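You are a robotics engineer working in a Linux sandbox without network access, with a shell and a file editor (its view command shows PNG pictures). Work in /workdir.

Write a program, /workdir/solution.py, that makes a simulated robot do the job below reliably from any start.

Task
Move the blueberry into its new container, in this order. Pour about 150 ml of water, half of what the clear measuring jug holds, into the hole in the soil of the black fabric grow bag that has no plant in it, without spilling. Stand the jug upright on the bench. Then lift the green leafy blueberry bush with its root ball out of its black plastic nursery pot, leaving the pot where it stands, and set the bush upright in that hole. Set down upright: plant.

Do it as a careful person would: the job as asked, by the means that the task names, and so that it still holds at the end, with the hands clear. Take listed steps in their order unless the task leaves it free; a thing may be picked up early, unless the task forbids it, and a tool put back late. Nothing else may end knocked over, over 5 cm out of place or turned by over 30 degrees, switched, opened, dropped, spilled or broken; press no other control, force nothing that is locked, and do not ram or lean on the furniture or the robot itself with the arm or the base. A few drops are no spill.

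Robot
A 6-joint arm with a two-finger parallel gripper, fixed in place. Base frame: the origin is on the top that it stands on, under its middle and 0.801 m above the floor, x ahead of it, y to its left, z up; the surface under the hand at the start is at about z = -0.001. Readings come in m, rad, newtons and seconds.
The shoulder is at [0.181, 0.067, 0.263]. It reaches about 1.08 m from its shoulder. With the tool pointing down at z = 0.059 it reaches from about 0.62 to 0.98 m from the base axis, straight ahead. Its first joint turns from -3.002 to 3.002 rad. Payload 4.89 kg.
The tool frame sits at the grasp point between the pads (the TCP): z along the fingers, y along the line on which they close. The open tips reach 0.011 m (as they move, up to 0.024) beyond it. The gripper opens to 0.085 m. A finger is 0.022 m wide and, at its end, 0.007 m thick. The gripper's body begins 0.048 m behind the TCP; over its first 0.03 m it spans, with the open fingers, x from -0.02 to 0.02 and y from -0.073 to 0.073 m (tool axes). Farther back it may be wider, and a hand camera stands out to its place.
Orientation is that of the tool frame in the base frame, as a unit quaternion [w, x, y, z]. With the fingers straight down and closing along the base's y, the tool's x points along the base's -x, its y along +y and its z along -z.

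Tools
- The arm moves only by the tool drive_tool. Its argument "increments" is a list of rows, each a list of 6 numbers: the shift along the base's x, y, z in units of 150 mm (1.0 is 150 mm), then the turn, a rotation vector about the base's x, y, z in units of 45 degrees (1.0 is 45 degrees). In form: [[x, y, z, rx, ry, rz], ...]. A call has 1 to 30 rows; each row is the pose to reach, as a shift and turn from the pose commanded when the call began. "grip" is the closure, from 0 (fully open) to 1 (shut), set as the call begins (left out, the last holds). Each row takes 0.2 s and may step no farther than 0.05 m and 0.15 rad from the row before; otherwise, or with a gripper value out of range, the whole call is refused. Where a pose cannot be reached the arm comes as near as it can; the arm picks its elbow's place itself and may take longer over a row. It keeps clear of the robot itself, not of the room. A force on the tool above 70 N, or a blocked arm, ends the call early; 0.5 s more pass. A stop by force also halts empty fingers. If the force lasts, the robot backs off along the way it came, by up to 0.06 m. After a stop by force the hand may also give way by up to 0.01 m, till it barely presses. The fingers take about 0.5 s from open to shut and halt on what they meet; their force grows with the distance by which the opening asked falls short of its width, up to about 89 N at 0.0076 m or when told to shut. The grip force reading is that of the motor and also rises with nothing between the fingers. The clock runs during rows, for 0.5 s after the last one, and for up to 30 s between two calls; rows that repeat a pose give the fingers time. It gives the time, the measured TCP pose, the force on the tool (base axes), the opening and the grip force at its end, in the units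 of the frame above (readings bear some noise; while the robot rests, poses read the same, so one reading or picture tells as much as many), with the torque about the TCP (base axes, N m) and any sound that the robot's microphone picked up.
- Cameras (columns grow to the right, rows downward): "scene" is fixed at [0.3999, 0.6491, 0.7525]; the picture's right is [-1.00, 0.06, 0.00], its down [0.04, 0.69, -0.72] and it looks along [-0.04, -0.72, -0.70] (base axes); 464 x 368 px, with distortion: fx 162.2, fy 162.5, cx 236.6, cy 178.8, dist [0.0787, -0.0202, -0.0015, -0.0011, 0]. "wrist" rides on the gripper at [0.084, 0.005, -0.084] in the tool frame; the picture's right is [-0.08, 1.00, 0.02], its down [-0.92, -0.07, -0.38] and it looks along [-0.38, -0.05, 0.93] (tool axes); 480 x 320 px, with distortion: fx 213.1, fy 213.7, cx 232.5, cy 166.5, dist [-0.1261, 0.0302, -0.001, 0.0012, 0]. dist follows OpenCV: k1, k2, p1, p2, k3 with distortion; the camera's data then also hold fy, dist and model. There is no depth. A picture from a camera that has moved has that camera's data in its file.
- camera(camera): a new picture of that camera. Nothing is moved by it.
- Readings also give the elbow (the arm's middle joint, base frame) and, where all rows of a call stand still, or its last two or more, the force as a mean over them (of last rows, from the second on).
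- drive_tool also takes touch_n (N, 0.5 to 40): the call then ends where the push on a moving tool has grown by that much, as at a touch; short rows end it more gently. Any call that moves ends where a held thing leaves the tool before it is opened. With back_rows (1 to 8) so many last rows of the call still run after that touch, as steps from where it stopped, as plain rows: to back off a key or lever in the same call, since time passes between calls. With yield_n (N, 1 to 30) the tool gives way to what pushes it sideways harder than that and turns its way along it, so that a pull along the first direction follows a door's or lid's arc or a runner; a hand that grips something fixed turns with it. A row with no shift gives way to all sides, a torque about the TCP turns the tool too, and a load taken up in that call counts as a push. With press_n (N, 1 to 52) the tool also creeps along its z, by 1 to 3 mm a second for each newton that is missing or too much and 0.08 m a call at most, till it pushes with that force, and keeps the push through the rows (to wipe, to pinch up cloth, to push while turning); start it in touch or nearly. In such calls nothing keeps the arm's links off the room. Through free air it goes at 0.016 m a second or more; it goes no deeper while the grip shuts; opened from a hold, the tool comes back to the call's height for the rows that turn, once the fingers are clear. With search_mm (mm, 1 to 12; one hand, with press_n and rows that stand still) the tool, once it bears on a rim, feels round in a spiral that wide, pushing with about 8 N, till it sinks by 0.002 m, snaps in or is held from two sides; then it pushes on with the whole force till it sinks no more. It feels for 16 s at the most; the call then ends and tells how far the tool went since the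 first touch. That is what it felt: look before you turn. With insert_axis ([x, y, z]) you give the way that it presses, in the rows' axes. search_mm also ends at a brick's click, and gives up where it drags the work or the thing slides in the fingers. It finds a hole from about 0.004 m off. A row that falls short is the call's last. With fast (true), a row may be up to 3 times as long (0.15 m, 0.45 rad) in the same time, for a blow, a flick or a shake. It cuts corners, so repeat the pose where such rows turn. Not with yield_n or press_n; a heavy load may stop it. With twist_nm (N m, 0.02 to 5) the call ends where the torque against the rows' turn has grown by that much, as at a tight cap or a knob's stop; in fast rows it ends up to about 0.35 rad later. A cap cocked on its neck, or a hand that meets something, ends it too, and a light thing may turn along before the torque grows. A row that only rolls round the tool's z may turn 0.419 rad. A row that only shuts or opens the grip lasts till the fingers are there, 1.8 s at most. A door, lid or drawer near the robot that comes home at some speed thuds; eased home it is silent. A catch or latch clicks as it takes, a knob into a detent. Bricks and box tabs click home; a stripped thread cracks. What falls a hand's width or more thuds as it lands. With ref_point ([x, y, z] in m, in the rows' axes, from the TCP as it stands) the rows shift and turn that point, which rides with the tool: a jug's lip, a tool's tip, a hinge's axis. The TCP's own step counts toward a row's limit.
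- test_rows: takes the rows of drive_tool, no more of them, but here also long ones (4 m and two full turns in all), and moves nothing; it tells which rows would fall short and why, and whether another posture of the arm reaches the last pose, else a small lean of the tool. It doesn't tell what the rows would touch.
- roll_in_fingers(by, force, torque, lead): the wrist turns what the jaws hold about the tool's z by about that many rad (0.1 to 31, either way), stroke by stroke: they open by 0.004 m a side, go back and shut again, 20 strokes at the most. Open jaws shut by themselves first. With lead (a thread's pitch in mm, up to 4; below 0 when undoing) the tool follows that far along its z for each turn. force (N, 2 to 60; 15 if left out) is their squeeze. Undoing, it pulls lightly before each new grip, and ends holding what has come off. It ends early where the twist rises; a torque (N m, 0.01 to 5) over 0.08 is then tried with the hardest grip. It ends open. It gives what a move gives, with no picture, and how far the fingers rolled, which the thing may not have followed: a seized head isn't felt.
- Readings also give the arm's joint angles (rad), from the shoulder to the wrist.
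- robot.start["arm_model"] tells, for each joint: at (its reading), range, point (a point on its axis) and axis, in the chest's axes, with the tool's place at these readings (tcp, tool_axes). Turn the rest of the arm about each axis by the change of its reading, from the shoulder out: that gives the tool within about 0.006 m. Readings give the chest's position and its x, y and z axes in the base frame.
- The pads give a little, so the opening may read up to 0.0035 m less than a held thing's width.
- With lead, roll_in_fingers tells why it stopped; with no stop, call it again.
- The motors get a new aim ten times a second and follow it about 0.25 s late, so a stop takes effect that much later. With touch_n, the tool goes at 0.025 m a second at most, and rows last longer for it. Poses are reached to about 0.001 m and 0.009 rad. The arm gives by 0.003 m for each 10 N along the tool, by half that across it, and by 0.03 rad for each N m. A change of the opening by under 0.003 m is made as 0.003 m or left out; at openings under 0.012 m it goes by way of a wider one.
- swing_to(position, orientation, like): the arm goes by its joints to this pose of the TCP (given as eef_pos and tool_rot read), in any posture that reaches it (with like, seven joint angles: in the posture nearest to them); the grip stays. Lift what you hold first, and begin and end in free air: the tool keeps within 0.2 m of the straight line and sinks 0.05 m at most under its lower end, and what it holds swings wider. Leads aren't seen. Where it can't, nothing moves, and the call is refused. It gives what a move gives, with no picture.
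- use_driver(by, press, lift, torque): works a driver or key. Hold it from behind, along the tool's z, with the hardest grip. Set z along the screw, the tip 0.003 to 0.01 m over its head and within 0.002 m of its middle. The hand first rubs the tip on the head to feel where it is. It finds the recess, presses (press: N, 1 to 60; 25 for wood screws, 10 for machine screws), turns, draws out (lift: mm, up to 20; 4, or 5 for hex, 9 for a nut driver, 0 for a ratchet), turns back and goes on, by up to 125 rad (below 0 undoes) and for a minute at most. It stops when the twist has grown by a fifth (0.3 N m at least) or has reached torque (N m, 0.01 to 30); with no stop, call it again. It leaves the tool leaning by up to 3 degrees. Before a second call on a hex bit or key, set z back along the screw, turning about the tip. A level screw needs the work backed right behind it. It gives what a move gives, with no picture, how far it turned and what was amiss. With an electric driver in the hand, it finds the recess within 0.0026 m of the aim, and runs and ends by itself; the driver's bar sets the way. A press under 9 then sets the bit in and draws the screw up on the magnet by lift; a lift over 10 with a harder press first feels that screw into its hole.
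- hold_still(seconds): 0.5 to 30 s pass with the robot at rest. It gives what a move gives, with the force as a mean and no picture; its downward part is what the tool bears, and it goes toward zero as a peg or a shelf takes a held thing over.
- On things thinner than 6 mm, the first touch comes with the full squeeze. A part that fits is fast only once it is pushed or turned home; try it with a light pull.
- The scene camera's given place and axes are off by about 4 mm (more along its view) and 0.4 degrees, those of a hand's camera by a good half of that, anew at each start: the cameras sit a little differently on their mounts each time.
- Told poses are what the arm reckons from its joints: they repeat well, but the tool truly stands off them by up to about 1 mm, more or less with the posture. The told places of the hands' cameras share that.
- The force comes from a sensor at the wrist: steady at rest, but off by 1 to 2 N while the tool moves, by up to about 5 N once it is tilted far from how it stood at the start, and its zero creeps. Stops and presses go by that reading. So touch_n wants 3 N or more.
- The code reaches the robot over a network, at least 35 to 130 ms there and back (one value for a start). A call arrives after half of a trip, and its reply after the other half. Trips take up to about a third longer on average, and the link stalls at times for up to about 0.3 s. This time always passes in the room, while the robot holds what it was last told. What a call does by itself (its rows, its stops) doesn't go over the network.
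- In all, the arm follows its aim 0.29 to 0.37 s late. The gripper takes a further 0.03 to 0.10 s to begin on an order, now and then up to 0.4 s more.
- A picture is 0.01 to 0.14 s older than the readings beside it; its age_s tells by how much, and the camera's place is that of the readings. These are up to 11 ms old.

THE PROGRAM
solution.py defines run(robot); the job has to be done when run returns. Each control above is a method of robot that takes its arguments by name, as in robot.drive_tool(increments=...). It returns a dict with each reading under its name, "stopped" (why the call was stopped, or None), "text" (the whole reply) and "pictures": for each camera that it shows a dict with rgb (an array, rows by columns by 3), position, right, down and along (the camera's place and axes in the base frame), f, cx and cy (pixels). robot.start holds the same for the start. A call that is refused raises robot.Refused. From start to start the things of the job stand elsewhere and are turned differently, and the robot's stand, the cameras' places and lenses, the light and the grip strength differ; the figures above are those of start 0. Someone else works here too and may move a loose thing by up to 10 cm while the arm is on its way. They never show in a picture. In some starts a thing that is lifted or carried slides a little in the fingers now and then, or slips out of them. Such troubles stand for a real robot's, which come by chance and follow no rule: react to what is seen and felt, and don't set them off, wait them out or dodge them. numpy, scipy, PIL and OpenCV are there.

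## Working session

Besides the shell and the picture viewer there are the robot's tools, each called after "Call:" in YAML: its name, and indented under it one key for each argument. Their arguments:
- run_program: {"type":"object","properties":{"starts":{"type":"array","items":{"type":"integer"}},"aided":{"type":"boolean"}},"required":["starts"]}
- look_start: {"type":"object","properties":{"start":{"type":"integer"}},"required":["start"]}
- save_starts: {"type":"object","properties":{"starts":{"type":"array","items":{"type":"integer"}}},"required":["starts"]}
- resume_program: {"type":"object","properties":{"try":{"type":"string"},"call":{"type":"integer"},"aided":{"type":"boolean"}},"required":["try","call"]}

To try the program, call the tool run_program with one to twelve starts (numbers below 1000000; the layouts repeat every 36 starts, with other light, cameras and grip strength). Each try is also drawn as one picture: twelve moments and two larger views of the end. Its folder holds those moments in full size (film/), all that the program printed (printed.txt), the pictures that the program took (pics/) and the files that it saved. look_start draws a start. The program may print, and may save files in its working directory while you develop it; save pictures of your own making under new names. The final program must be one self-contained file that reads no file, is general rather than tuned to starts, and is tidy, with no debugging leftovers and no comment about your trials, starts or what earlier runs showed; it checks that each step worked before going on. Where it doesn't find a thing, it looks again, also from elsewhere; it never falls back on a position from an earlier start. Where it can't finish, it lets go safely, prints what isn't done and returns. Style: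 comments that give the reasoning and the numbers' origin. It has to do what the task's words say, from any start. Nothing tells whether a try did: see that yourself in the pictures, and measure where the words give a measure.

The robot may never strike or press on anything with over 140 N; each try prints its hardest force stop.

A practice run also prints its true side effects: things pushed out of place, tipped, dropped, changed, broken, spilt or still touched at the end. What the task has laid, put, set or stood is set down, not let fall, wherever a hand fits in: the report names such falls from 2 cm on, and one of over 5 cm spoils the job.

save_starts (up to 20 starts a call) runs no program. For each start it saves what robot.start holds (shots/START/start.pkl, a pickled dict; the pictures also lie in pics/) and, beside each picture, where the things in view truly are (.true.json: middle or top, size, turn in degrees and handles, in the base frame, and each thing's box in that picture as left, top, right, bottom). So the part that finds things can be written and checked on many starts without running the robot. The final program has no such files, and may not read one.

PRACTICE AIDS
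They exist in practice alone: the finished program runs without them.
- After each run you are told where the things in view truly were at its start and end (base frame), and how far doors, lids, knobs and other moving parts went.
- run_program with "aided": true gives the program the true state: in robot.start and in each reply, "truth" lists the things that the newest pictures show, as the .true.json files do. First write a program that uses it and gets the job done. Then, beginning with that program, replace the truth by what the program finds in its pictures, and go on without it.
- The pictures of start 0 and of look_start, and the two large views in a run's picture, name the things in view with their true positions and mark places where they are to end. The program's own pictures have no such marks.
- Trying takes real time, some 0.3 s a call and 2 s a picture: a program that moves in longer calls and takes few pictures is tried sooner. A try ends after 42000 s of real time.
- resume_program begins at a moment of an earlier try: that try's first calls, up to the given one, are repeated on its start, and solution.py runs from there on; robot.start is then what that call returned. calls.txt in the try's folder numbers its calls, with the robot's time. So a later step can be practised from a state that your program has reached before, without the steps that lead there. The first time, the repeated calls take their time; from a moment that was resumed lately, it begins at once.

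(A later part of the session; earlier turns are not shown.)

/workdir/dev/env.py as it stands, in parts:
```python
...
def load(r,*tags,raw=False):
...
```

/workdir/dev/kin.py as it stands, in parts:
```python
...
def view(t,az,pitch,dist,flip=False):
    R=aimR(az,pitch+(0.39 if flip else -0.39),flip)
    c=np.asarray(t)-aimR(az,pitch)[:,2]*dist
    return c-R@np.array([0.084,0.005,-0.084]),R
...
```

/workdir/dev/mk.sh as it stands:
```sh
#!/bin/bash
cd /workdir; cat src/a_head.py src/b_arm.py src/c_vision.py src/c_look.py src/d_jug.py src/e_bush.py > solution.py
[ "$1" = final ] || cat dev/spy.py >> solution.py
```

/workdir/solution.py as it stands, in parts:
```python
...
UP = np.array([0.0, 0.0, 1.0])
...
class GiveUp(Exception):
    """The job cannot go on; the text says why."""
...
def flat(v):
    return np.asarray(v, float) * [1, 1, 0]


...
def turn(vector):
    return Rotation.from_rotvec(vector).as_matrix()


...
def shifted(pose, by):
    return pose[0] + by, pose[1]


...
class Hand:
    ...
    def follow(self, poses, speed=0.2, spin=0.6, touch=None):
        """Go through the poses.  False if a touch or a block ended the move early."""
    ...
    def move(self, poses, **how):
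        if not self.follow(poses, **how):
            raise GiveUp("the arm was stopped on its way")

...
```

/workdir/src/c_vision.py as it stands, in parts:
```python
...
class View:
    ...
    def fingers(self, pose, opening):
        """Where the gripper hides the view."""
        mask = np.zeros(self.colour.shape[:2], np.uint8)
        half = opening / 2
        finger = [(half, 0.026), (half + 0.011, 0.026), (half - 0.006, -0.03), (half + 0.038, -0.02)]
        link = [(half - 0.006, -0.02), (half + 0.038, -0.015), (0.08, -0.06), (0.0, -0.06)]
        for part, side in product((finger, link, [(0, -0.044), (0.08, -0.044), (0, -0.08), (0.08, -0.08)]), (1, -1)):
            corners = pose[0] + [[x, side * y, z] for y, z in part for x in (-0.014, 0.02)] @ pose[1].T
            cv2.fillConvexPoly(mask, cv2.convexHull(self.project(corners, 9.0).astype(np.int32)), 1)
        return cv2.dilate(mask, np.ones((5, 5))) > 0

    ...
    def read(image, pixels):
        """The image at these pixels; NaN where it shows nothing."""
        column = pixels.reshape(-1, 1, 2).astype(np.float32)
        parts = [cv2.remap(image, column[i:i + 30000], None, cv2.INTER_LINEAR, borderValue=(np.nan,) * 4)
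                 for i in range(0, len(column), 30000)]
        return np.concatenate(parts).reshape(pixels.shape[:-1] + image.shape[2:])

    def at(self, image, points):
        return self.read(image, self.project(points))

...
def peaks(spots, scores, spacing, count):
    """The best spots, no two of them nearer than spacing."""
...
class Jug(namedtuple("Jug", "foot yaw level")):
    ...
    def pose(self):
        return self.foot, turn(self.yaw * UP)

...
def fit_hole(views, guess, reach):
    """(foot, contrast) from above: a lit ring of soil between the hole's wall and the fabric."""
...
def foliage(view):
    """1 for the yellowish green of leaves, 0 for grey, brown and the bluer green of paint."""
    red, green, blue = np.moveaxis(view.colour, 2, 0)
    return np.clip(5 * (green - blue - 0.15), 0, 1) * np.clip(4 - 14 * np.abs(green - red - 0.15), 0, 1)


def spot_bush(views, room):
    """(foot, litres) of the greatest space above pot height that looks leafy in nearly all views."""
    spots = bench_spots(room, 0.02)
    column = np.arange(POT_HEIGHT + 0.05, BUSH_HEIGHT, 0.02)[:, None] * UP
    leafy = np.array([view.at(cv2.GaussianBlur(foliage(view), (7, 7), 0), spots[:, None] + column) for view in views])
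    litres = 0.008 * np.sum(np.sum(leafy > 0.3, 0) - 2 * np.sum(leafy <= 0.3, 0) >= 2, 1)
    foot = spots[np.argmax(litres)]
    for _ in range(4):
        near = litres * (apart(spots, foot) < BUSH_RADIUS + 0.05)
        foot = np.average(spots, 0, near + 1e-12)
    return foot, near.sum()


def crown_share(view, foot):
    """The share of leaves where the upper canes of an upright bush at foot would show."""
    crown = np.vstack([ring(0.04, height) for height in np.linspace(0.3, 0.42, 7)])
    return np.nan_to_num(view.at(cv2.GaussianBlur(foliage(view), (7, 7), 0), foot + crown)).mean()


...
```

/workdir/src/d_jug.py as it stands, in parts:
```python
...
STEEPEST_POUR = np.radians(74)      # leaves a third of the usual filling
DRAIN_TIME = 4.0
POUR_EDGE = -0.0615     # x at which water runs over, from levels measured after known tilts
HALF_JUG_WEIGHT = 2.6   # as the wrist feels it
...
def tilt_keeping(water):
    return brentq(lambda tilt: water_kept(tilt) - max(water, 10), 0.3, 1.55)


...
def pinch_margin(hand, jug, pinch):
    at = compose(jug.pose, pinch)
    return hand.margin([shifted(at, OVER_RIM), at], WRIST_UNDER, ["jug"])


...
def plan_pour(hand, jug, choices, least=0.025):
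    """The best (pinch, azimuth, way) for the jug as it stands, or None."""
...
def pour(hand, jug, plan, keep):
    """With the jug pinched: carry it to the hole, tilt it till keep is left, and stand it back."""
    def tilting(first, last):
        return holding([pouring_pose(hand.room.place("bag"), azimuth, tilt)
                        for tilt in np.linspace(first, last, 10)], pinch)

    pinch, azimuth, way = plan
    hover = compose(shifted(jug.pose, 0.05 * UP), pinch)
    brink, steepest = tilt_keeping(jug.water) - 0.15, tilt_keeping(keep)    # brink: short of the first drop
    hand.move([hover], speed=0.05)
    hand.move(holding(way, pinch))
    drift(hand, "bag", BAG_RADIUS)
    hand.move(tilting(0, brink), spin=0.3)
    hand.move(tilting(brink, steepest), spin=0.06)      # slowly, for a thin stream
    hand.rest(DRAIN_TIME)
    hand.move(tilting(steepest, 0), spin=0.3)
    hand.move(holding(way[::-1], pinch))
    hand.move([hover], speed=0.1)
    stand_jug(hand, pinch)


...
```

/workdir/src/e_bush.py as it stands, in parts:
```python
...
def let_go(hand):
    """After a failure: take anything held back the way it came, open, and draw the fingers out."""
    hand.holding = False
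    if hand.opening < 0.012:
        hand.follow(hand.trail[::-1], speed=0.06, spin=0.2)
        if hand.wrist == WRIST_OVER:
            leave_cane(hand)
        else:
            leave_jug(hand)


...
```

View /workdir/dev/a.png

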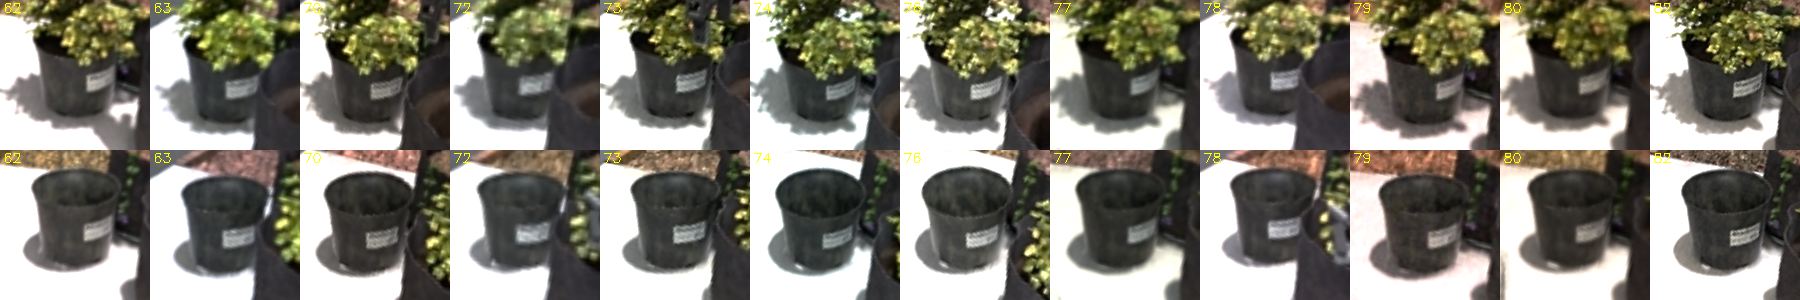

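```bash
cd /workdir && python - <<'E'
def sub(f,a,b):
    s=open(f).read(); assert s.count(a)==1,(f,a); open(f,'w').write(s.replace(a,b))
f='src/d_jug.py'
sub(f,'''    brink, steepest = tilt_keeping(jug.water) - 0.15, tilt_keeping(keep)    # brink: short of the first drop
''','''    brink = tilt_keeping(jug.water) - 0.15              # well short of the first drop
    steepest = min(tilt_keeping(keep), STEEPEST_POUR)
''')
sub(f,"# x at which water runs over, from levels measured after known tilts","# x of the weir: short of the lip, as water heaps up in the narrow spout")
sub(f,"DRAIN_TIME = 4.0\n","DRAIN_TIME = 4.0        # for the stream to die away\n")
sub('src/e_bush.py',"hand.follow(hand.trail[::-1], speed=0.06, spin=0.2)","hand.follow(hand.trail[::-1], spin=0.2, touch=12)      # it lands early if it has slid")
f='src/c_vision.py'
sub(f,'''        for part, side in product((finger, link, [(0, -0.044), (0.08, -0.044), (0, -0.08), (0.08, -0.08)]), (1, -1)):
''','''        palm = [(0, -0.044), (0.08, -0.044), (0, -0.08), (0.08, -0.08)]
        for part, side in product((finger, link, palm), (1, -1)):
''')
sub(f,'"""Where the gripper hides the view."""','"""Where the gripper hides the view; its parts are outlined in the tool\'s y and z."""')
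sub(f,'''    return np.clip(5 * (green - blue - 0.15), 0, 1) * np.clip(4 - 14 * np.abs(green - red - 0.15), 0, 1)
''','''    leaf = np.clip(5 * (green - blue - 0.15), 0, 1) * np.clip(4 - 14 * np.abs(green - red - 0.15), 0, 1)
    return cv2.GaussianBlur(leaf, (7, 7), 0)        # bridges the gaps between leaves
''')
sub(f,"view.at(cv2.GaussianBlur(foliage(view), (7, 7), 0), spots","view.at(foliage(view), spots")
sub(f,"view.at(cv2.GaussianBlur(foliage(view), (7, 7), 0), foot","view.at(foliage(view), foot")
E
dev/mk.sh final; awk 'length>108{print FILENAME": "FNR": "length": "$0}' solution.py
python - <<'E'
import ast,re
s=open('/workdir/solution.py').read(); t=ast.parse(s)
names=[n.name for n in ast.walk(t) if isinstance(n,(ast.FunctionDef,ast.ClassDef))]+[x.id for n in t.body if isinstance(n,ast.Assign) for x in ast.walk(n.targets[0]) if isinstance(x,ast.Name)]+[a.asname or a.name for n in t.body if isinstance(n,(ast.Import,ast.ImportFrom)) for a in n.names]
print('unused',[n for n in names if len(re.findall(r'\b'+n+r'\b',s))<2]); print([ (n,len(re.findall(r'\b'+n+r'\(',s))) for n in ('average',)])
E
cat > dev/inject.py <<'E'

# ---- fault injection, chosen by the jug's true x
inner_run=run
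def run(robot):
    g=globals(); x=[t for t in robot.start['truth'] if t['name']=='measuring jug'][0]['centre'][0]
    def once(name,change,when=1):
        f=g[name]; n=[0]
        def w(*a):
            n[0]+=1
            return change(f,*a) if n[0]==when else f(*a)
        g[name]=w
    def fail(f,*a): raise GiveUp('injected')
    def jug_off(d):
        def c(f,*a):
            j,s,l=f(*a); return j._replace(foot=j.foot+d),s,l
        return c
    mode=int(np.argmin([abs(x-v) for v in (0.791,0.706,0.865,0.774,0.836)])); print('mode',mode)
    if mode==0:
        once('spot_jug',lambda f,*a:[f(*a)[0]+[-0.07,-0.07,0]]); once('spot_bush',lambda f,*a:(f(*a)[0]+[0.05,-0.08,0],8)); once('spot_bag',lambda f,*a:(f(*a)[0]+[-0.05,-0.08,0],1))
    if mode==1: once('fit_jug',jug_off(np.array([0.08,-0.05,0]))); once('spot_canes',lambda f,*a:[c+[0.012,0.02,0] for c in f(*a)])
    if mode==2: once('drift',fail,2)
    if mode==3: once('lower_bush',fail)
    if mode==4: once('fit_jug',jug_off(np.array([0.02,-0.02,0]))); once('jug_unmoved',lambda f,*a:True)
    inner_run(robot)
E
dev/mk.sh; cat dev/inject.py >> solution.py
```

```text
solution.py: 633: 109:     foot = search(lambda p: low.arc(p, JUG_RADIUS + JUG_WALL, 0.0, 1.1), [x, y, 0], [0, 0, 0.015], 0.0005)[0]
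solution.py: 670: 111:     fits = [fit_hole(views, spot, 0.08) for spot in peaks(spots, np.nansum(np.subtract(dark, 0.5), 0), 0.1, 6)]
solution.py: 981: 109:                         if pinch_margin(hand, moved, pinch) > 0.02 and plan_pour(hand, moved, choices, 0.04):
solution.py: 1118: 109:         way.append((start[0] + across * flat(end[0] - start[0]) + lift * UP, turn(spin * turned) @ start[1]))
solution.py: 1207: 111:     hand.move([(flat(landing[0]) + hand.pose[0][2] * UP, landing[1]), shifted(landing, 0.16 * UP)], speed=0.06)
unused ['run']
[('average', 3)]
```

Call:
run_program:
  starts: [72,74,76,77,79]
  aided: true

```text
start 72: the program ran to its end; ended at 362 s after 218 calls; force stops 0; side effects: none; picture: runs/026_start72/film.png
truly, at the start (base frame, m): measuring jug middle [0.791, 0.129, 0.072], turned 176.0 degrees; open grow bag middle [0.355, -0.256, 0.076], turned -178.0 degrees; blueberry plant middle [0.692, -0.417, 0.26], turned -178.0 degrees
truly, at the end (base frame, m): measuring jug middle [0.792, 0.127, 0.072], turned 179.0 degrees; open grow bag middle [0.35, -0.253, 0.076], turned -175.0 degrees; blueberry plant middle [0.323, -0.257, 0.3], turned 128.0 degrees; grow bag rim middle [0.349, -0.252, 0.192]
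mode 0
Poured 159 ml of 297 ml and stood the jug on the bench.
Set the bush upright in the hole.

start 74: the program ran to its end; ended at 491 s after 299 calls; force stops 0; side effects: none; picture: runs/026_start74/film.png
truly, at the start (base frame, m): measuring jug middle [0.706, 0.03, 0.067], turned 156.0 degrees; open grow bag middle [0.411, -0.312, 0.072], turned 178.0 degrees; potting bench top [0.176, -0.388, -0.005], turned 178.0 degrees; blueberry plant middle [0.733, -0.5, 0.255], turned 178.0 degrees; planting hole top [0.41, -0.312, 0.035], turned 178.0 degrees; sack top middle [-0.088, -0.622, 0.327]; pouch top middle [0.056, -0.443, 0.122]; bottle cap middle [0.225, -0.793, 0.315], turned -159.0 degrees; grow bag rim middle [0.41, -0.312, 0.188]
truly, at the end (base frame, m): measuring jug middle [0.707, 0.032, 0.067], turned 152.0 degrees; open grow bag middle [0.409, -0.314, 0.072], turned 177.0 degrees; blueberry plant middle [0.385, -0.31, 0.295], turned 127.0 degrees; grow bag rim middle [0.408, -0.314, 0.188]
mode 1
Poured 154 ml of 299 ml and stood the jug on the bench.
Set the bush upright in the hole.

start 76: the program ran to its end; ended at 122 s after 56 calls; force stops 0; side effects: none; picture: runs/026_start76/film.png
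truly, at the start (base frame, m): measuring jug middle [0.865, -0.063, 0.063], turned -96.0 degrees; open grow bag middle [0.397, -0.264, 0.067], turned -176.0 degrees; potting bench top [0.172, -0.366, -0.01], turned -176.0 degrees; blueberry plant middle [0.739, -0.414, 0.251], turned -176.0 degrees; planting hole top [0.397, -0.264, 0.031], turned -176.0 degrees; grow bag rim middle [0.397, -0.263, 0.184]
truly, at the end (base frame, m): measuring jug middle [0.864, -0.062, 0.063], turned -100.0 degrees; open grow bag middle [0.397, -0.264, 0.067], turned -176.0 degrees; potting bench top [0.172, -0.366, -0.01], turned -176.0 degrees; blueberry plant middle [0.739, -0.414, 0.251], turned -176.0 degrees; hand brush middle [1.137, 0.007, 0.029], turned -90.0 degrees; black nursery pot middle [0.749, -0.396, 0.084], turned -124.0 degrees; sown clay pot middle [1.135, -0.293, 0.036], turned -176.0 degrees
mode 2
Not done: pouring water into the hole and setting the bush in the hole (injected).

start 77: the program ran to its end; ended at 316 s after 167 calls; force stops 0; side effects: none; picture: runs/026_start77/film.png
truly, at the start (base frame, m): measuring jug middle [0.774, 0.077, 0.066], turned 128.0 degrees; open grow bag middle [0.394, -0.224, 0.07], turned -174.0 degrees; potting bench top [0.172, -0.332, -0.007], turned -174.0 degrees; blueberry plant middle [0.74, -0.365, 0.254], turned -174.0 degrees; planting hole top [0.393, -0.224, 0.034], turned -174.0 degrees; grow bag rim middle [0.393, -0.224, 0.186]
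truly, at the end (base frame, m): measuring jug middle [0.773, 0.077, 0.066], turned 124.0 degrees; open grow bag middle [0.394, -0.225, 0.07], turned -174.0 degrees; blueberry plant middle [0.744, -0.365, 0.253], turned -173.0 degrees; grow bag rim middle [0.393, -0.225, 0.186]; black nursery pot middle [0.754, -0.348, 0.087], turned -131.0 degrees; planted grow bag middle [0.564, -0.607, 0.157], turned -174.0 degrees
mode 3
Poured 152 ml of 289 ml and stood the jug on the bench.
Not done: setting the bush in the hole (injected).

start 79: the program ran to its end; ended at 319 s after 193 calls; force stops 0; side effects: none; picture: runs/026_start79/film.png
truly, at the start (base frame, m): measuring jug middle [0.836, 0.006, 0.07], turned -177.0 degrees; open grow bag middle [0.391, -0.273, 0.074], turned -174.0 degrees; potting bench top [0.17, -0.383, -0.003], turned -174.0 degrees; blueberry plant middle [0.738, -0.41, 0.258], turned -174.0 degrees; planting hole top [0.391, -0.272, 0.038], turned -174.0 degrees; grow bag rim middle [0.39, -0.272, 0.191]
truly, at the end (base frame, m): measuring jug middle [0.836, 0.005, 0.07], turned -178.0 degrees; open grow bag middle [0.391, -0.275, 0.074], turned -174.0 degrees; potting bench top [0.17, -0.383, -0.003], turned -174.0 degrees; blueberry plant middle [0.361, -0.271, 0.298], turned 126.0 degrees; grow bag rim middle [0.39, -0.274, 0.19]
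mode 4
Poured 150 ml of 295 ml and stood the jug on the bench.
Set the bush upright in the hole.
```

```bash
cd /workdir && for s in 72 74 79; do grep -v '^  ' runs/026_start$s/log.txt | awk '{printf "%s%s ", $1, ($2 ~ /True|False|None/ ? "="$2 : "")}'; echo; done; python - <<'E'
def sub(f,a,b):
    s=open(f).read(); assert s.count(a)==1,(f,a); open(f,'w').write(s.replace(a,b))
f='src/c_vision.py'
sub(f,"0.0, 1.1), [x, y, 0], [0, 0, 0.015], 0.0005)[0]","0.0, 1.1),\n                  [x, y, 0], [0, 0, 0.015], 0.0005)[0]")
sub(f,'''    fits = [fit_hole(views, spot, 0.08) for spot in peaks(spots, np.nansum(np.subtract(dark, 0.5), 0), 0.1, 6)]
    return max(fits, key=lambda fit: fit[1])
''','''    darkest = peaks(spots, np.nansum(np.subtract(dark, 0.5), 0), 0.1, 6)
    return max((fit_hole(views, spot, 0.08) for spot in darkest), key=lambda fit: fit[1])
''')
sub('src/d_jug.py',"if pinch_margin(hand, moved, pinch) > 0.02 and plan_pour(hand, moved, choices, 0.04):","if (pinch_margin(hand, moved, pinch) > 0.02\n                                and plan_pour(hand, moved, choices, 0.04)):")
f='src/e_bush.py'
sub(f,"+ lift * UP, turn(spin * turned)","+ lift * UP,\n                    turn(spin * turned)")
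sub(f,'''    hand.move([(flat(landing[0]) + hand.pose[0][2] * UP, landing[1]), shifted(landing, 0.16 * UP)], speed=0.06)
''','''    hand.move([shifted(landing, rise * UP) for rise in (hand.pose[0][2] - landing[0][2], 0.16)], speed=0.06)
''')
E
dev/mk.sh final; python -c "import solution"; tail -4 solution.py; wc -l solution.py
```

```text
SPOT_BAG SPOT_BUSH SPOT_JUG FIT_HOLE FIT_POT FIT_HOLE FIT_POT CAMERA_ERROR FIT_JUG FIT_JUG SPOT_JUG FIT_JUG JUG_UNMOVED=True TAKE_JUG=True POUR FIT_JUG FIT_HOLE FIT_POT SPOT_CANES TAKE_CANE LOWER_BUSH=True CROWN_SHARE CROWN_SHARE 
SPOT_BAG SPOT_BUSH SPOT_JUG FIT_HOLE FIT_POT CAMERA_ERROR FIT_JUG JUG_UNMOVED=False TAKE_JUG=False FIT_JUG FIT_JUG SPOT_JUG FIT_JUG JUG_UNMOVED=True TAKE_JUG=True POUR FIT_JUG FIT_HOLE FIT_POT SPOT_CANES TAKE_CANE=None FIT_POT FIT_HOLE FIT_POT SPOT_CANES TAKE_CANE LOWER_BUSH=True CROWN_SHARE CROWN_SHARE 
SPOT_BAG SPOT_BUSH SPOT_JUG FIT_HOLE FIT_POT CAMERA_ERROR FIT_JUG TAKE_JUG=False FIT_JUG JUG_UNMOVED=True TAKE_JUG=True POUR FIT_JUG FIT_HOLE FIT_POT SPOT_CANES TAKE_CANE LOWER_BUSH=True CROWN_SHARE CROWN_SHARE 
    except (GiveUp, robot.Refused) as trouble:
        print(f"Not done: {' and '.join(todo)} ({trouble}).")
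        with suppress(GiveUp, robot.Refused):
            let_go(hand)
1310 solution.py
```

Call:
run_program:
  starts: [1001,2017,3030,4043,5056,6069,7082,8095,9108,10121,11134,12147]

```text
start 1001: the program ran to its end; ended at 300 s after 172 calls; force stops 0; side effects: none; picture: runs/027_start1001/film.png
truly, at the start (base frame, m): measuring jug middle [0.765, -0.111, 0.073], turned -73.0 degrees; open grow bag middle [0.348, -0.254, 0.077], turned 175.0 degrees; blueberry plant middle [0.662, -0.455, 0.26], turned 175.0 degrees; planting hole top [0.347, -0.254, 0.04], turned 175.0 degrees
truly, at the end (base frame, m): measuring jug middle [0.762, -0.111, 0.073], turned -81.0 degrees; open grow bag middle [0.348, -0.262, 0.077], turned 173.0 degrees; blueberry plant middle [0.319, -0.263, 0.3], turned 127.0 degrees; grow bag rim middle [0.347, -0.261, 0.193]
Poured 145 ml of 300 ml and stood the jug on the bench.
Set the bush upright in the hole.

start 2017: the program ran to its end; ended at 301 s after 181 calls; force stops 0; side effects: none; picture: runs/027_start2017/film.png
truly, at the start (base frame, m): measuring jug middle [0.927, -0.079, 0.067], turned -179.0 degrees; open grow bag middle [0.384, -0.326, 0.072], turned 180.0 degrees; potting bench top [0.151, -0.409, -0.005], turned 180.0 degrees; blueberry plant middle [0.712, -0.504, 0.255], turned 180.0 degrees; planting hole top [0.383, -0.326, 0.035], turned 180.0 degrees; bottle cap middle [0.19, -0.763, 0.316], turned -180.0 degrees; sack top middle [-0.106, -0.651, 0.327]; pouch top middle [0.034, -0.467, 0.122]; full water bottle middle [0.19, -0.763, 0.158], turned -180.0 degrees; grow bag rim middle [0.384, -0.325, 0.188]; part-used water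 bottle middle [0.049, -0.8, 0.158], turned 148.0 degrees; mycorrhizae pouch middle [0.07, -0.408, 0.049], turned 149.0 degrees; measuring spoon middle [0.197, -0.459, -0.001], turned -115.0 degrees; worm castings sack middle [-0.081, -0.59, 0.1], turned 145.0 degrees
truly, at the end (base frame, m): measuring jug middle [0.926, -0.081, 0.067], turned -177.0 degrees; open grow bag middle [0.384, -0.326, 0.072], turned 180.0 degrees; potting bench top [0.151, -0.409, -0.005], turned 180.0 degrees; blueberry plant middle [0.352, -0.327, 0.295], turned 127.0 degrees; grow bag rim middle [0.384, -0.325, 0.188]
Poured 148 ml of 291 ml and stood the jug on the bench.
Set the bush upright in the hole.

start 3030: the program ran to its end; ended at 316 s after 185 calls; force stops 0; side effects: none; picture: runs/027_start3030/film.png
truly, at the start (base frame, m): measuring jug middle [0.92, 0.146, 0.066], turned -73.0 degrees; open grow bag middle [0.436, -0.252, 0.071], turned -175.0 degrees; potting bench top [0.213, -0.357, -0.006], turned -175.0 degrees; blueberry plant middle [0.78, -0.398, 0.254], turned -175.0 degrees; planting hole top [0.435, -0.252, 0.034], turned -175.0 degrees; grow bag rim middle [0.435, -0.253, 0.187]
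truly, at the end (base frame, m): measuring jug middle [0.92, 0.146, 0.066], turned -73.0 degrees; open grow bag middle [0.435, -0.252, 0.071], turned -174.0 degrees; blueberry plant middle [0.405, -0.259, 0.294], turned 135.0 degrees; grow bag rim middle [0.434, -0.251, 0.187]
Poured 154 ml of 299 ml and stood the jug on the bench.
Set the bush upright in the hole.

start 4043: the program ran to its end; ended at 281 s after 170 calls; force stops 0; side effects: none; picture: runs/027_start4043/film.png
truly, at the start (base frame, m): measuring jug middle [0.964, 0.088, 0.064], turned -85.0 degrees; open grow bag middle [0.399, -0.27, 0.069], turned -177.0 degrees; blueberry plant middle [0.736, -0.431, 0.252], turned -178.0 degrees; planting hole top [0.398, -0.27, 0.032], turned -177.0 degrees; grow bag rim middle [0.398, -0.27, 0.185]
truly, at the end (base frame, m): measuring jug middle [0.964, 0.089, 0.064], turned -84.0 degrees; open grow bag middle [0.399, -0.271, 0.069], turned -178.0 degrees; blueberry plant middle [0.375, -0.27, 0.292], turned 126.0 degrees; grow bag rim middle [0.398, -0.27, 0.185]
Poured 154 ml of 293 ml and stood the jug on the bench.
Set the bush upright in the hole.

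start 5056: the program ran to its end; ended at 279 s after 170 calls; force stops 0; side effects: none; picture: runs/027_start5056/film.png
truly, at the start (base frame, m): measuring jug middle [0.807, 0.031, 0.069], turned -177.0 degrees; open grow bag middle [0.36, -0.243, 0.074], turned -176.0 degrees; blueberry plant middle [0.701, -0.395, 0.257], turned -176.0 degrees; planting hole top [0.359, -0.243, 0.037], turned -176.0 degrees; grow bag rim middle [0.359, -0.243, 0.19]
truly, at the end (base frame, m): measuring jug middle [0.806, 0.031, 0.069], turned -178.0 degrees; open grow bag middle [0.36, -0.243, 0.074], turned -176.0 degrees; blueberry plant middle [0.333, -0.246, 0.297], turned 134.0 degrees; grow bag rim middle [0.359, -0.243, 0.19]
Poured 152 ml of 298 ml and stood the jug on the bench.
Set the bush upright in the hole.

start 6069: the program ran to its end; ended at 304 s after 173 calls; force stops 0; side effects: none; picture: runs/027_start6069/film.png
truly, at the start (base frame, m): measuring jug middle [0.874, -0.072, 0.072], turned -93.0 degrees; open grow bag middle [0.365, -0.321, 0.076], turned 176.0 degrees; potting bench top [0.128, -0.387, -0.001], turned 176.0 degrees; blueberry plant middle [0.68, -0.521, 0.26], turned 175.0 degrees; planting hole top [0.365, -0.32, 0.04], turned 176.0 degrees; bottle cap middle [0.152, -0.73, 0.32], turned 177.0 degrees; bottle cap middle [-0.003, -0.77, 0.32], turned 144.0 degrees; sack top middle [-0.146, -0.61, 0.331]; pouch top middle [0.006, -0.436, 0.126]; full water bottle middle [0.152, -0.73, 0.162], turned 177.0 degrees; grow bag rim middle [0.364, -0.32, 0.193]; part-used water bottle middle [-0.003, -0.77, 0.162], turned 144.0 degrees
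truly, at the end (base frame, m): measuring jug middle [0.872, -0.071, 0.072], turned -100.0 degrees; open grow bag middle [0.364, -0.319, 0.076], turned 176.0 degrees; potting bench top [0.128, -0.387, -0.001], turned 176.0 degrees; blueberry plant middle [0.334, -0.316, 0.299], turned 124.0 degrees; grow bag rim middle [0.363, -0.319, 0.192]
Poured 151 ml of 303 ml and stood the jug on the bench.
Set the bush upright in the hole.

start 7082: the program ran to its end; ended at 322 s after 183 calls; force stops 0; side effects: none; picture: runs/027_start7082/film.png
truly, at the start (base frame, m): measuring jug middle [0.717, 0.022, 0.064], turned 18.0 degrees; open grow bag middle [0.346, -0.287, 0.069], turned -180.0 degrees; potting bench top [0.115, -0.372, -0.008], turned -180.0 degrees; blueberry plant middle [0.677, -0.461, 0.252], turned -180.0 degrees; planting hole top [0.346, -0.286, 0.032], turned -180.0 degrees; grow bag rim middle [0.345, -0.287, 0.185]
truly, at the end (base frame, m): measuring jug middle [0.716, 0.026, 0.064], turned 23.0 degrees; open grow bag middle [0.346, -0.285, 0.069], turned -179.0 degrees; blueberry plant middle [0.322, -0.287, 0.292], turned 123.0 degrees; grow bag rim middle [0.345, -0.285, 0.185]
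Poured 153 ml of 297 ml and stood the jug on the bench.
Set the bush upright in the hole.

start 8095: the program ran to its end; ended at 289 s after 178 calls; force stops 0; side effects: none; picture: runs/027_start8095/film.png
truly, at the start (base frame, m): measuring jug middle [0.614, 0.045, 0.072], turned -124.0 degrees; open grow bag middle [0.363, -0.267, 0.076], turned 179.0 degrees; potting bench top [0.129, -0.347, -0.001], turned 179.0 degrees; blueberry plant middle [0.689, -0.45, 0.259], turned 179.0 degrees; planting hole top [0.362, -0.267, 0.04], turned 179.0 degrees; grow bag rim middle [0.362, -0.267, 0.192]; bottle cap middle [0.191, -0.721, 0.32], turned -178.0 degrees; pouch top middle [0.011, -0.403, 0.126]
truly, at the end (base frame, m): measuring jug middle [0.616, 0.044, 0.072], turned -119.0 degrees; open grow bag middle [0.363, -0.267, 0.076], turned 179.0 degrees; blueberry plant middle [0.342, -0.27, 0.299], turned 127.0 degrees; grow bag rim middle [0.362, -0.267, 0.192]
Poured 158 ml of 297 ml and stood the jug on the bench.
Set the bush upright in the hole.

start 9108: the program ran to its end; ended at 291 s after 172 calls; force stops 0; side effects: none; picture: runs/027_start9108/film.png
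truly, at the start (base frame, m): measuring jug middle [0.791, 0.129, 0.072], turned 176.0 degrees; open grow bag middle [0.355, -0.256, 0.076], turned -178.0 degrees; potting bench top [0.127, -0.35, -0.001], turned -178.0 degrees; blueberry plant middle [0.692, -0.417, 0.26], turned -178.0 degrees; planting hole top [0.355, -0.255, 0.04], turned -178.0 degrees; grow bag rim middle [0.354, -0.256, 0.193]; bottle cap middle [0.182, -0.714, 0.32], turned 150.0 degrees
truly, at the end (base frame, m): measuring jug middle [0.792, 0.128, 0.072], turned 176.0 degrees; open grow bag middle [0.352, -0.253, 0.076], turned -176.0 degrees; potting bench top [0.127, -0.35, -0.001], turned -178.0 degrees; blueberry plant middle [0.326, -0.258, 0.3], turned 133.0 degrees; grow bag rim middle [0.351, -0.253, 0.192]
Poured 151 ml of 297 ml and stood the jug on the bench.
Set the bush upright in the hole.

start 10121: the program ran to its end; ended at 288 s after 172 calls; force stops 0; side effects: none; picture: runs/027_start10121/film.png
truly, at the start (base frame, m): measuring jug middle [0.774, 0.077, 0.066], turned 128.0 degrees; open grow bag middle [0.394, -0.224, 0.07], turned -174.0 degrees; potting bench top [0.172, -0.332, -0.007], turned -174.0 degrees; blueberry plant middle [0.74, -0.365, 0.254], turned -174.0 degrees; planting hole top [0.393, -0.224, 0.034], turned -174.0 degrees; grow bag rim middle [0.393, -0.224, 0.186]
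truly, at the end (base frame, m): measuring jug middle [0.773, 0.078, 0.066], turned 126.0 degrees; open grow bag middle [0.394, -0.225, 0.07], turned -175.0 degrees; potting bench top [0.172, -0.332, -0.007], turned -174.0 degrees; blueberry plant middle [0.365, -0.227, 0.293], turned 135.0 degrees; grow bag rim middle [0.393, -0.225, 0.186]
Poured 151 ml of 297 ml and stood the jug on the bench.
Set the bush upright in the hole.

start 11134: the program ran to its end; ended at 298 s after 171 calls; force stops 0; side effects: none; picture: runs/027_start11134/film.png
truly, at the start (base frame, m): measuring jug middle [0.513, 0.388, 0.067], turned 117.0 degrees; open grow bag middle [0.534, 0.039, 0.071], turned -141.0 degrees; potting bench top [0.408, -0.173, -0.006], turned -141.0 degrees; blueberry plant middle [0.9, 0.11, 0.254], turned -141.0 degrees; planting hole top [0.534, 0.039, 0.034], turned -141.0 degrees; grow bag rim middle [0.533, 0.039, 0.187]
truly, at the end (base frame, m): measuring jug middle [0.511, 0.386, 0.067], turned 122.0 degrees; open grow bag middle [0.533, 0.039, 0.071], turned -141.0 degrees; potting bench top [0.408, -0.173, -0.006], turned -141.0 degrees; blueberry plant middle [0.515, 0.016, 0.294], turned -180.0 degrees; grow bag rim middle [0.532, 0.039, 0.187]
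Poured 155 ml of 297 ml and stood the jug on the bench.
Set the bush upright in the hole.

start 12147: the program ran to its end; ended at 300 s after 172 calls; force stops 0; side effects: none; picture: runs/027_start12147/film.png
truly, at the start (base frame, m): measuring jug middle [0.856, -0.064, 0.066], turned 16.0 degrees; open grow bag middle [0.413, -0.317, 0.07], turned 175.0 degrees; potting bench top [0.175, -0.381, -0.007], turned 175.0 degrees; blueberry plant middle [0.726, -0.52, 0.254], turned 175.0 degrees
truly, at the end (base frame, m): measuring jug middle [0.854, -0.063, 0.066], turned 16.0 degrees; open grow bag middle [0.413, -0.32, 0.07], turned 174.0 degrees; blueberry plant middle [0.388, -0.321, 0.294], turned 130.0 degrees; grow bag rim middle [0.412, -0.319, 0.186]
Poured 153 ml of 292 ml and stood the jug on the bench.
Set the bush upright in the hole.
```

```bash
cd /workdir && cmp solution.py runs/027_start1001/solution.py && ls runs/027_start1001/pics | wc -l && ls runs/027_start1001/pics | sed -n 1,8p && python - <<'E'
import cv2,glob,numpy as np,json
I=[]
for r in sorted(glob.glob('runs/027*')):
    f=sorted(glob.glob(r+'/film/*'))[-1]; a=cv2.imread(f); h,w=a.shape[:2]
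    a=cv2.resize(a[int(.25*h):int(.85*h),:int(.66*w)],(440,316),interpolation=cv2.INTER_CUBIC); a=np.clip(a*1.25,0,255).astype(np.uint8); cv2.putText(a,r[14:],(3,14),0,0.5,(0,255,255)); I.append(a)
cv2.imwrite('dev/a.png',np.vstack([np.hstack(I[i:i+4]) for i in range(0,12,4)]))
j=sorted(glob.glob('runs/027_start1001/pics/*.json')); print(j[20],json.load(open(j[20])))
E
```

```text
84
000_scene.json
000_scene.png
000_wrist.json
000_wrist.png
006_wrist.json
006_wrist.png
009_wrist.json
009_wrist.png
runs/027_start1001/pics/104_wrist.json {'position': [0.7358, 0.0751, 0.2687], 'right': [0.9764, 0.2134, -0.0316], 'down': [0.1572, -0.6034, 0.7817], 'along': [0.1477, -0.7683, -0.6228], 'f': 217.6, 'cx': 245.8, 'cy': 158.3, 'fy': 216.6, 'dist': [-0.1353, 0.0321, -0.0005, -0.0001, 0], 'model': 'radial', 'age_s': 0.099}
```

View /workdir/dev/a.png

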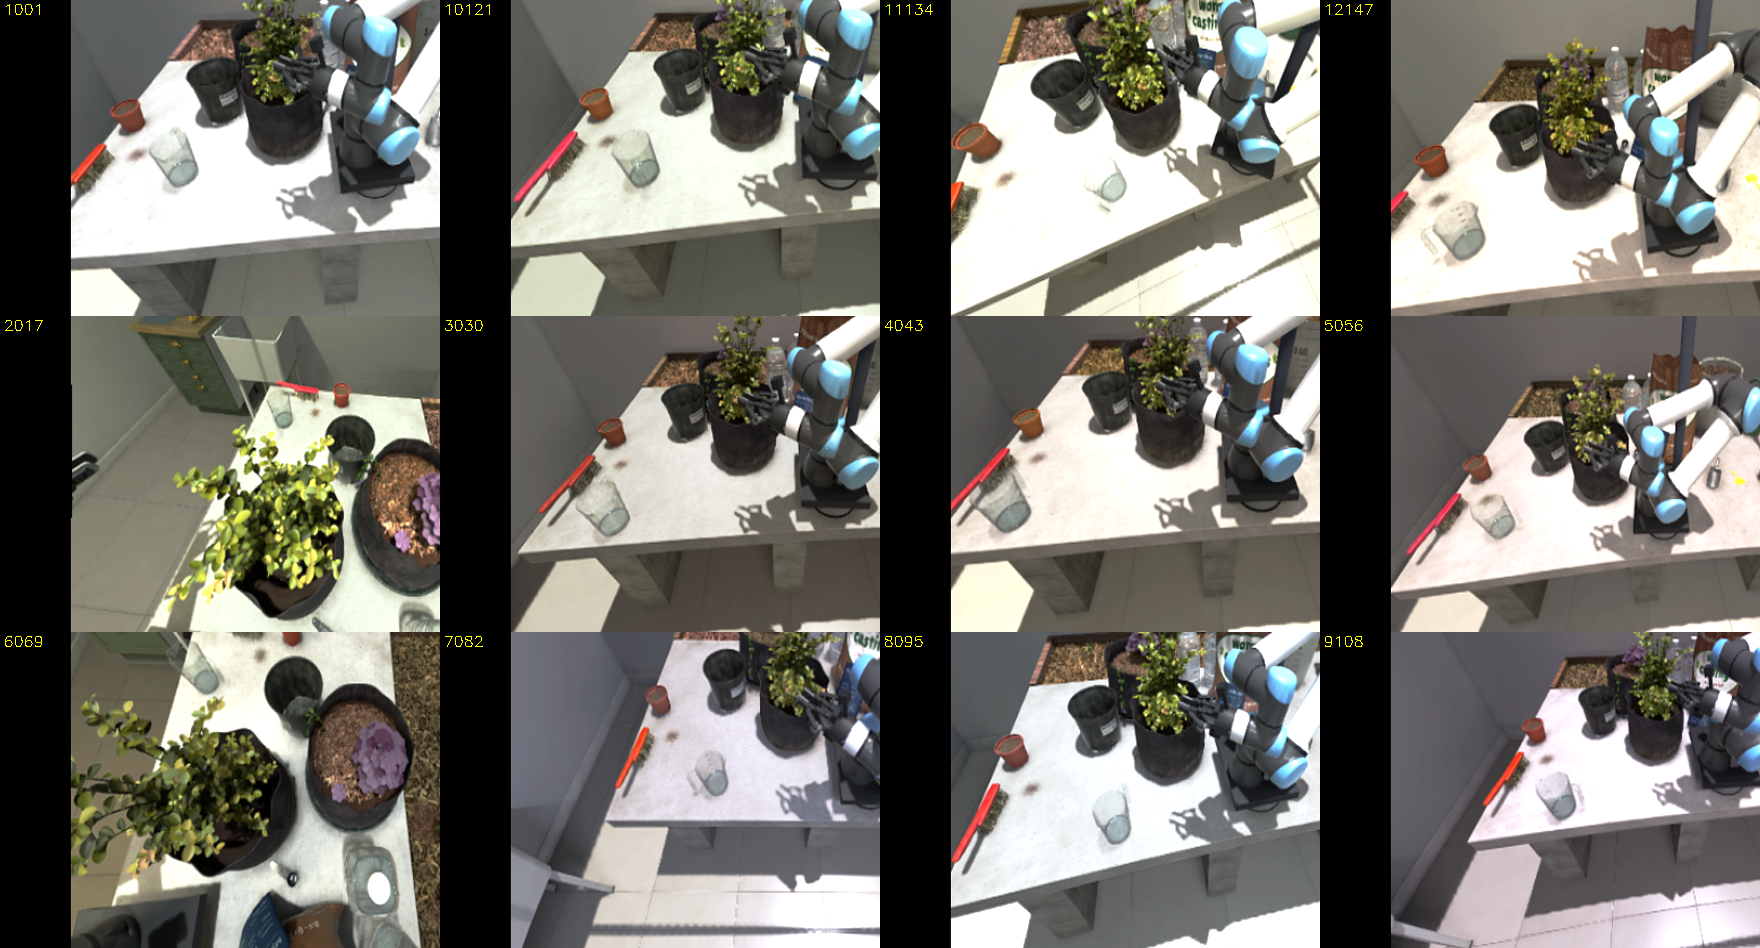

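Call:
run_program:
  starts: [20025,21036,22045,23054,24065,25074,26083,27092,28102,29111,30120,31138]

```text
start 20025: the program ran to its end; ended at 314 s after 181 calls; force stops 0; side effects: none; picture: runs/028_start20025/film.png
truly, at the start (base frame, m): measuring jug middle [0.84, -0.076, 0.068], turned -178.0 degrees; open grow bag middle [0.405, -0.214, 0.072], turned -174.0 degrees; blueberry plant middle [0.751, -0.354, 0.255], turned -174.0 degrees; planting hole top [0.404, -0.213, 0.036], turned -174.0 degrees; grow bag rim middle [0.404, -0.214, 0.188]
truly, at the end (base frame, m): measuring jug middle [0.841, -0.077, 0.068], turned -177.0 degrees; open grow bag middle [0.404, -0.213, 0.072], turned -174.0 degrees; blueberry plant middle [0.378, -0.219, 0.295], turned 138.0 degrees; grow bag rim middle [0.403, -0.212, 0.188]
Poured 149 ml of 304 ml and stood the jug on the bench.
Set the bush upright in the hole.

start 21036: the program ran to its end; ended at 286 s after 170 calls; force stops 0; side effects: none; picture: runs/028_start21036/film.png
truly, at the start (base frame, m): measuring jug middle [0.815, 0.173, 0.071], turned 73.0 degrees; open grow bag middle [0.459, -0.213, 0.075], turned -174.0 degrees; potting bench top [0.238, -0.323, -0.002], turned -174.0 degrees; blueberry plant middle [0.806, -0.351, 0.259], turned -174.0 degrees; planting hole top [0.458, -0.213, 0.039], turned -174.0 degrees; grow bag rim middle [0.458, -0.213, 0.192]
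truly, at the end (base frame, m): measuring jug middle [0.811, 0.169, 0.071], turned 79.0 degrees; open grow bag middle [0.458, -0.211, 0.075], turned -173.0 degrees; blueberry plant middle [0.43, -0.217, 0.299], turned 141.0 degrees; grow bag rim middle [0.457, -0.21, 0.191]
Poured 151 ml of 296 ml and stood the jug on the bench.
Set the bush upright in the hole.

start 22045: the program ran to its end; ended at 306 s after 171 calls; force stops 0; side effects: none; picture: runs/028_start22045/film.png
truly, at the start (base frame, m): measuring jug middle [0.924, -0.01, 0.068], turned 2.0 degrees; open grow bag middle [0.454, -0.277, 0.073], turned -174.0 degrees; potting bench top [0.232, -0.384, -0.004], turned -174.0 degrees; blueberry plant middle [0.8, -0.418, 0.256], turned -174.0 degrees; planting hole top [0.454, -0.276, 0.036], turned -174.0 degrees; grow bag rim middle [0.453, -0.277, 0.189]
truly, at the end (base frame, m): measuring jug middle [0.922, -0.009, 0.068], turned 10.0 degrees; open grow bag middle [0.454, -0.276, 0.073], turned -174.0 degrees; blueberry plant middle [0.429, -0.283, 0.296], turned 135.0 degrees
Poured 140 ml of 299 ml and stood the jug on the bench.
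Set the bush upright in the hole.

start 23054: the program ran to its end; ended at 292 s after 170 calls; force stops 0; side effects: none; picture: runs/028_start23054/film.png
truly, at the start (base frame, m): measuring jug middle [0.714, -0.199, 0.067], turned 158.0 degrees; open grow bag middle [0.348, -0.294, 0.071], turned 175.0 degrees; potting bench top [0.11, -0.36, -0.006], turned 175.0 degrees; blueberry plant middle [0.663, -0.495, 0.254], turned 175.0 degrees; planting hole top [0.348, -0.294, 0.034], turned 175.0 degrees; bottle cap middle [0.137, -0.768, 0.315], turned 141.0 degrees; sack top middle [-0.163, -0.582, 0.326]; pouch top middle [-0.011, -0.409, 0.121]; grow bag rim middle [0.347, -0.294, 0.187]
truly, at the end (base frame, m): measuring jug middle [0.714, -0.199, 0.067], turned 147.0 degrees; open grow bag middle [0.347, -0.293, 0.071], turned 176.0 degrees; blueberry plant middle [0.321, -0.294, 0.294], turned 125.0 degrees; grow bag rim middle [0.347, -0.293, 0.187]
Poured 151 ml of 295 ml and stood the jug on the bench.
Set the bush upright in the hole.

start 24065: the program ran to its end; ended at 154 s after 80 calls; force stops 0; side effects: the hand isn't clear of measuring jug; picture: runs/028_start24065/film.png
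truly, at the start (base frame, m): measuring jug middle [0.794, 0.017, 0.068], turned -20.0 degrees; open grow bag middle [0.414, -0.192, 0.072], turned -174.0 degrees; potting bench top [0.192, -0.3, -0.005], turned -174.0 degrees; blueberry plant middle [0.759, -0.334, 0.256], turned -174.0 degrees; planting hole top [0.413, -0.192, 0.036], turned -174.0 degrees; grow bag rim middle [0.414, -0.192, 0.189]
truly, at the end (base frame, m): measuring jug middle [0.791, 0.017, 0.068], turned -23.0 degrees; open grow bag middle [0.414, -0.193, 0.072], turned -174.0 degrees; potting bench top [0.192, -0.3, -0.005], turned -174.0 degrees; blueberry plant middle [0.759, -0.334, 0.256], turned -174.0 degrees; hand brush middle [1.146, 0.098, 0.034], turned -88.0 degrees; black nursery pot middle [0.769, -0.315, 0.089], turned -122.0 degrees; sown clay pot middle [1.152, -0.203, 0.041], turned -174.0 degrees
Not done: pouring water into the hole and setting the bush in the hole (the jug clings to a finger).

start 25074: the program ran to its end; ended at 322 s after 188 calls; force stops 0; side effects: none; picture: runs/028_start25074/film.png
truly, at the start (base frame, m): measuring jug middle [0.857, 0.015, 0.066], turned 120.0 degrees; open grow bag middle [0.377, -0.28, 0.07], turned 177.0 degrees; blueberry plant middle [0.697, -0.472, 0.253], turned 177.0 degrees; planting hole top [0.377, -0.28, 0.034], turned 177.0 degrees; grow bag rim middle [0.376, -0.28, 0.186]
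truly, at the end (base frame, m): measuring jug middle [0.856, 0.015, 0.066], turned 119.0 degrees; open grow bag middle [0.377, -0.28, 0.07], turned 177.0 degrees; blueberry plant middle [0.35, -0.283, 0.293], turned 130.0 degrees; grow bag rim middle [0.376, -0.279, 0.186]
Poured 158 ml of 299 ml and stood the jug on the bench.
Set the bush upright in the hole.

start 26083: the program ran to its end; ended at 287 s after 171 calls; force stops 0; side effects: none; picture: runs/028_start26083/film.png
truly, at the start (base frame, m): measuring jug middle [0.676, -0.142, 0.072], turned 91.0 degrees; open grow bag middle [0.338, -0.326, 0.077], turned 175.0 degrees; blueberry plant middle [0.65, -0.531, 0.26], turned 175.0 degrees; planting hole top [0.338, -0.325, 0.04], turned 175.0 degrees; grow bag rim middle [0.337, -0.326, 0.193]
truly, at the end (base frame, m): measuring jug middle [0.679, -0.145, 0.072], turned 83.0 degrees; open grow bag middle [0.337, -0.324, 0.077], turned 176.0 degrees; blueberry plant middle [0.31, -0.32, 0.3], turned 119.0 degrees; grow bag rim middle [0.336, -0.324, 0.192]
Poured 148 ml of 300 ml and stood the jug on the bench.
Set the bush upright in the hole.

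start 27092: the program ran to its end; ended at 303 s after 173 calls; force stops 0; side effects: none; picture: runs/028_start27092/film.png
truly, at the start (base frame, m): measuring jug middle [0.924, -0.004, 0.066], turned -52.0 degrees; open grow bag middle [0.421, -0.236, 0.071], turned -175.0 degrees; potting bench top [0.199, -0.342, -0.006], turned -175.0 degrees; blueberry plant middle [0.766, -0.38, 0.254], turned -175.0 degrees; planting hole top [0.421, -0.236, 0.034], turned -175.0 degrees; grow bag rim middle [0.42, -0.236, 0.187]; bottle cap middle [0.261, -0.665, 0.314], turned -131.0 degrees; pouch top middle [0.087, -0.412, 0.121]
truly, at the end (base frame, m): measuring jug middle [0.924, -0.003, 0.066], turned -51.0 degrees; open grow bag middle [0.422, -0.241, 0.071], turned -176.0 degrees; blueberry plant middle [0.394, -0.244, 0.294], turned 135.0 degrees; grow bag rim middle [0.421, -0.24, 0.187]
Poured 160 ml of 296 ml and stood the jug on the bench.
Set the bush upright in the hole.

start 28102: the program ran to its end; ended at 305 s after 175 calls; force stops 0; side effects: none; picture: runs/028_start28102/film.png
truly, at the start (base frame, m): measuring jug middle [0.7, -0.152, 0.072], turned -16.0 degrees; open grow bag middle [0.346, -0.294, 0.076], turned 176.0 degrees; potting bench top [0.109, -0.361, -0.001], turned 176.0 degrees; blueberry plant middle [0.662, -0.492, 0.259], turned 176.0 degrees; planting hole top [0.346, -0.293, 0.04], turned 176.0 degrees; grow bag rim middle [0.345, -0.294, 0.192]
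truly, at the end (base frame, m): measuring jug middle [0.698, -0.152, 0.072], turned -14.0 degrees; open grow bag middle [0.347, -0.295, 0.076], turned 175.0 degrees; blueberry plant middle [0.318, -0.294, 0.3], turned 123.0 degrees; grow bag rim middle [0.346, -0.295, 0.192]
Poured 158 ml of 295 ml and stood the jug on the bench.
Set the bush upright in the hole.

start 29111: the program ran to its end; ended at 291 s after 172 calls; force stops 0; side effects: none; picture: runs/028_start29111/film.png
truly, at the start (base frame, m): measuring jug middle [0.935, 0.075, 0.064], turned 112.0 degrees; open grow bag middle [0.42, -0.268, 0.069], turned 179.0 degrees; potting bench top [0.187, -0.348, -0.008], turned 179.0 degrees; blueberry plant middle [0.746, -0.45, 0.252], turned 179.0 degrees; planting hole top [0.42, -0.268, 0.032], turned 179.0 degrees
truly, at the end (base frame, m): measuring jug middle [0.934, 0.075, 0.064], turned 112.0 degrees; open grow bag middle [0.421, -0.271, 0.069], turned 178.0 degrees; blueberry plant middle [0.391, -0.265, 0.292], turned 130.0 degrees; grow bag rim middle [0.42, -0.27, 0.185]
Poured 157 ml of 298 ml and stood the jug on the bench.
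Set the bush upright in the hole.

start 30120: the program ran to its end; ended at 297 s after 175 calls; force stops 0; side effects: none; picture: runs/028_start30120/film.png
truly, at the start (base frame, m): measuring jug middle [0.728, 0.005, 0.066], turned -52.0 degrees; open grow bag middle [0.429, -0.273, 0.071], turned -175.0 degrees; potting bench top [0.205, -0.376, -0.006], turned -175.0 degrees; blueberry plant middle [0.772, -0.422, 0.254], turned -175.0 degrees
truly, at the end (base frame, m): measuring jug middle [0.727, 0.008, 0.066], turned -50.0 degrees; open grow bag middle [0.429, -0.273, 0.071], turned -175.0 degrees; potting bench top [0.205, -0.376, -0.006], turned -175.0 degrees; blueberry plant middle [0.403, -0.281, 0.294], turned 134.0 degrees; grow bag rim middle [0.428, -0.273, 0.187]
Poured 156 ml of 289 ml and stood the jug on the bench.
Set the bush upright in the hole.

start 31138: the program ran to its end; ended at 366 s after 208 calls; force stops 0; side effects: none; picture: runs/028_start31138/film.png
truly, at the start (base frame, m): measuring jug middle [1.043, -0.067, 0.068], turned -23.0 degrees; open grow bag middle [0.432, -0.321, 0.073], turned 179.0 degrees; potting bench top [0.199, -0.4, -0.004], turned 179.0 degrees; blueberry plant middle [0.758, -0.504, 0.256], turned 178.0 degrees
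truly, at the end (base frame, m): measuring jug middle [0.975, -0.074, 0.068], turned -70.0 degrees; open grow bag middle [0.433, -0.321, 0.073], turned 178.0 degrees; blueberry plant middle [0.402, -0.327, 0.296], turned 140.0 degrees
Poured 152 ml of 296 ml and stood the jug on the bench.
Set the bush upright in the hole.
```

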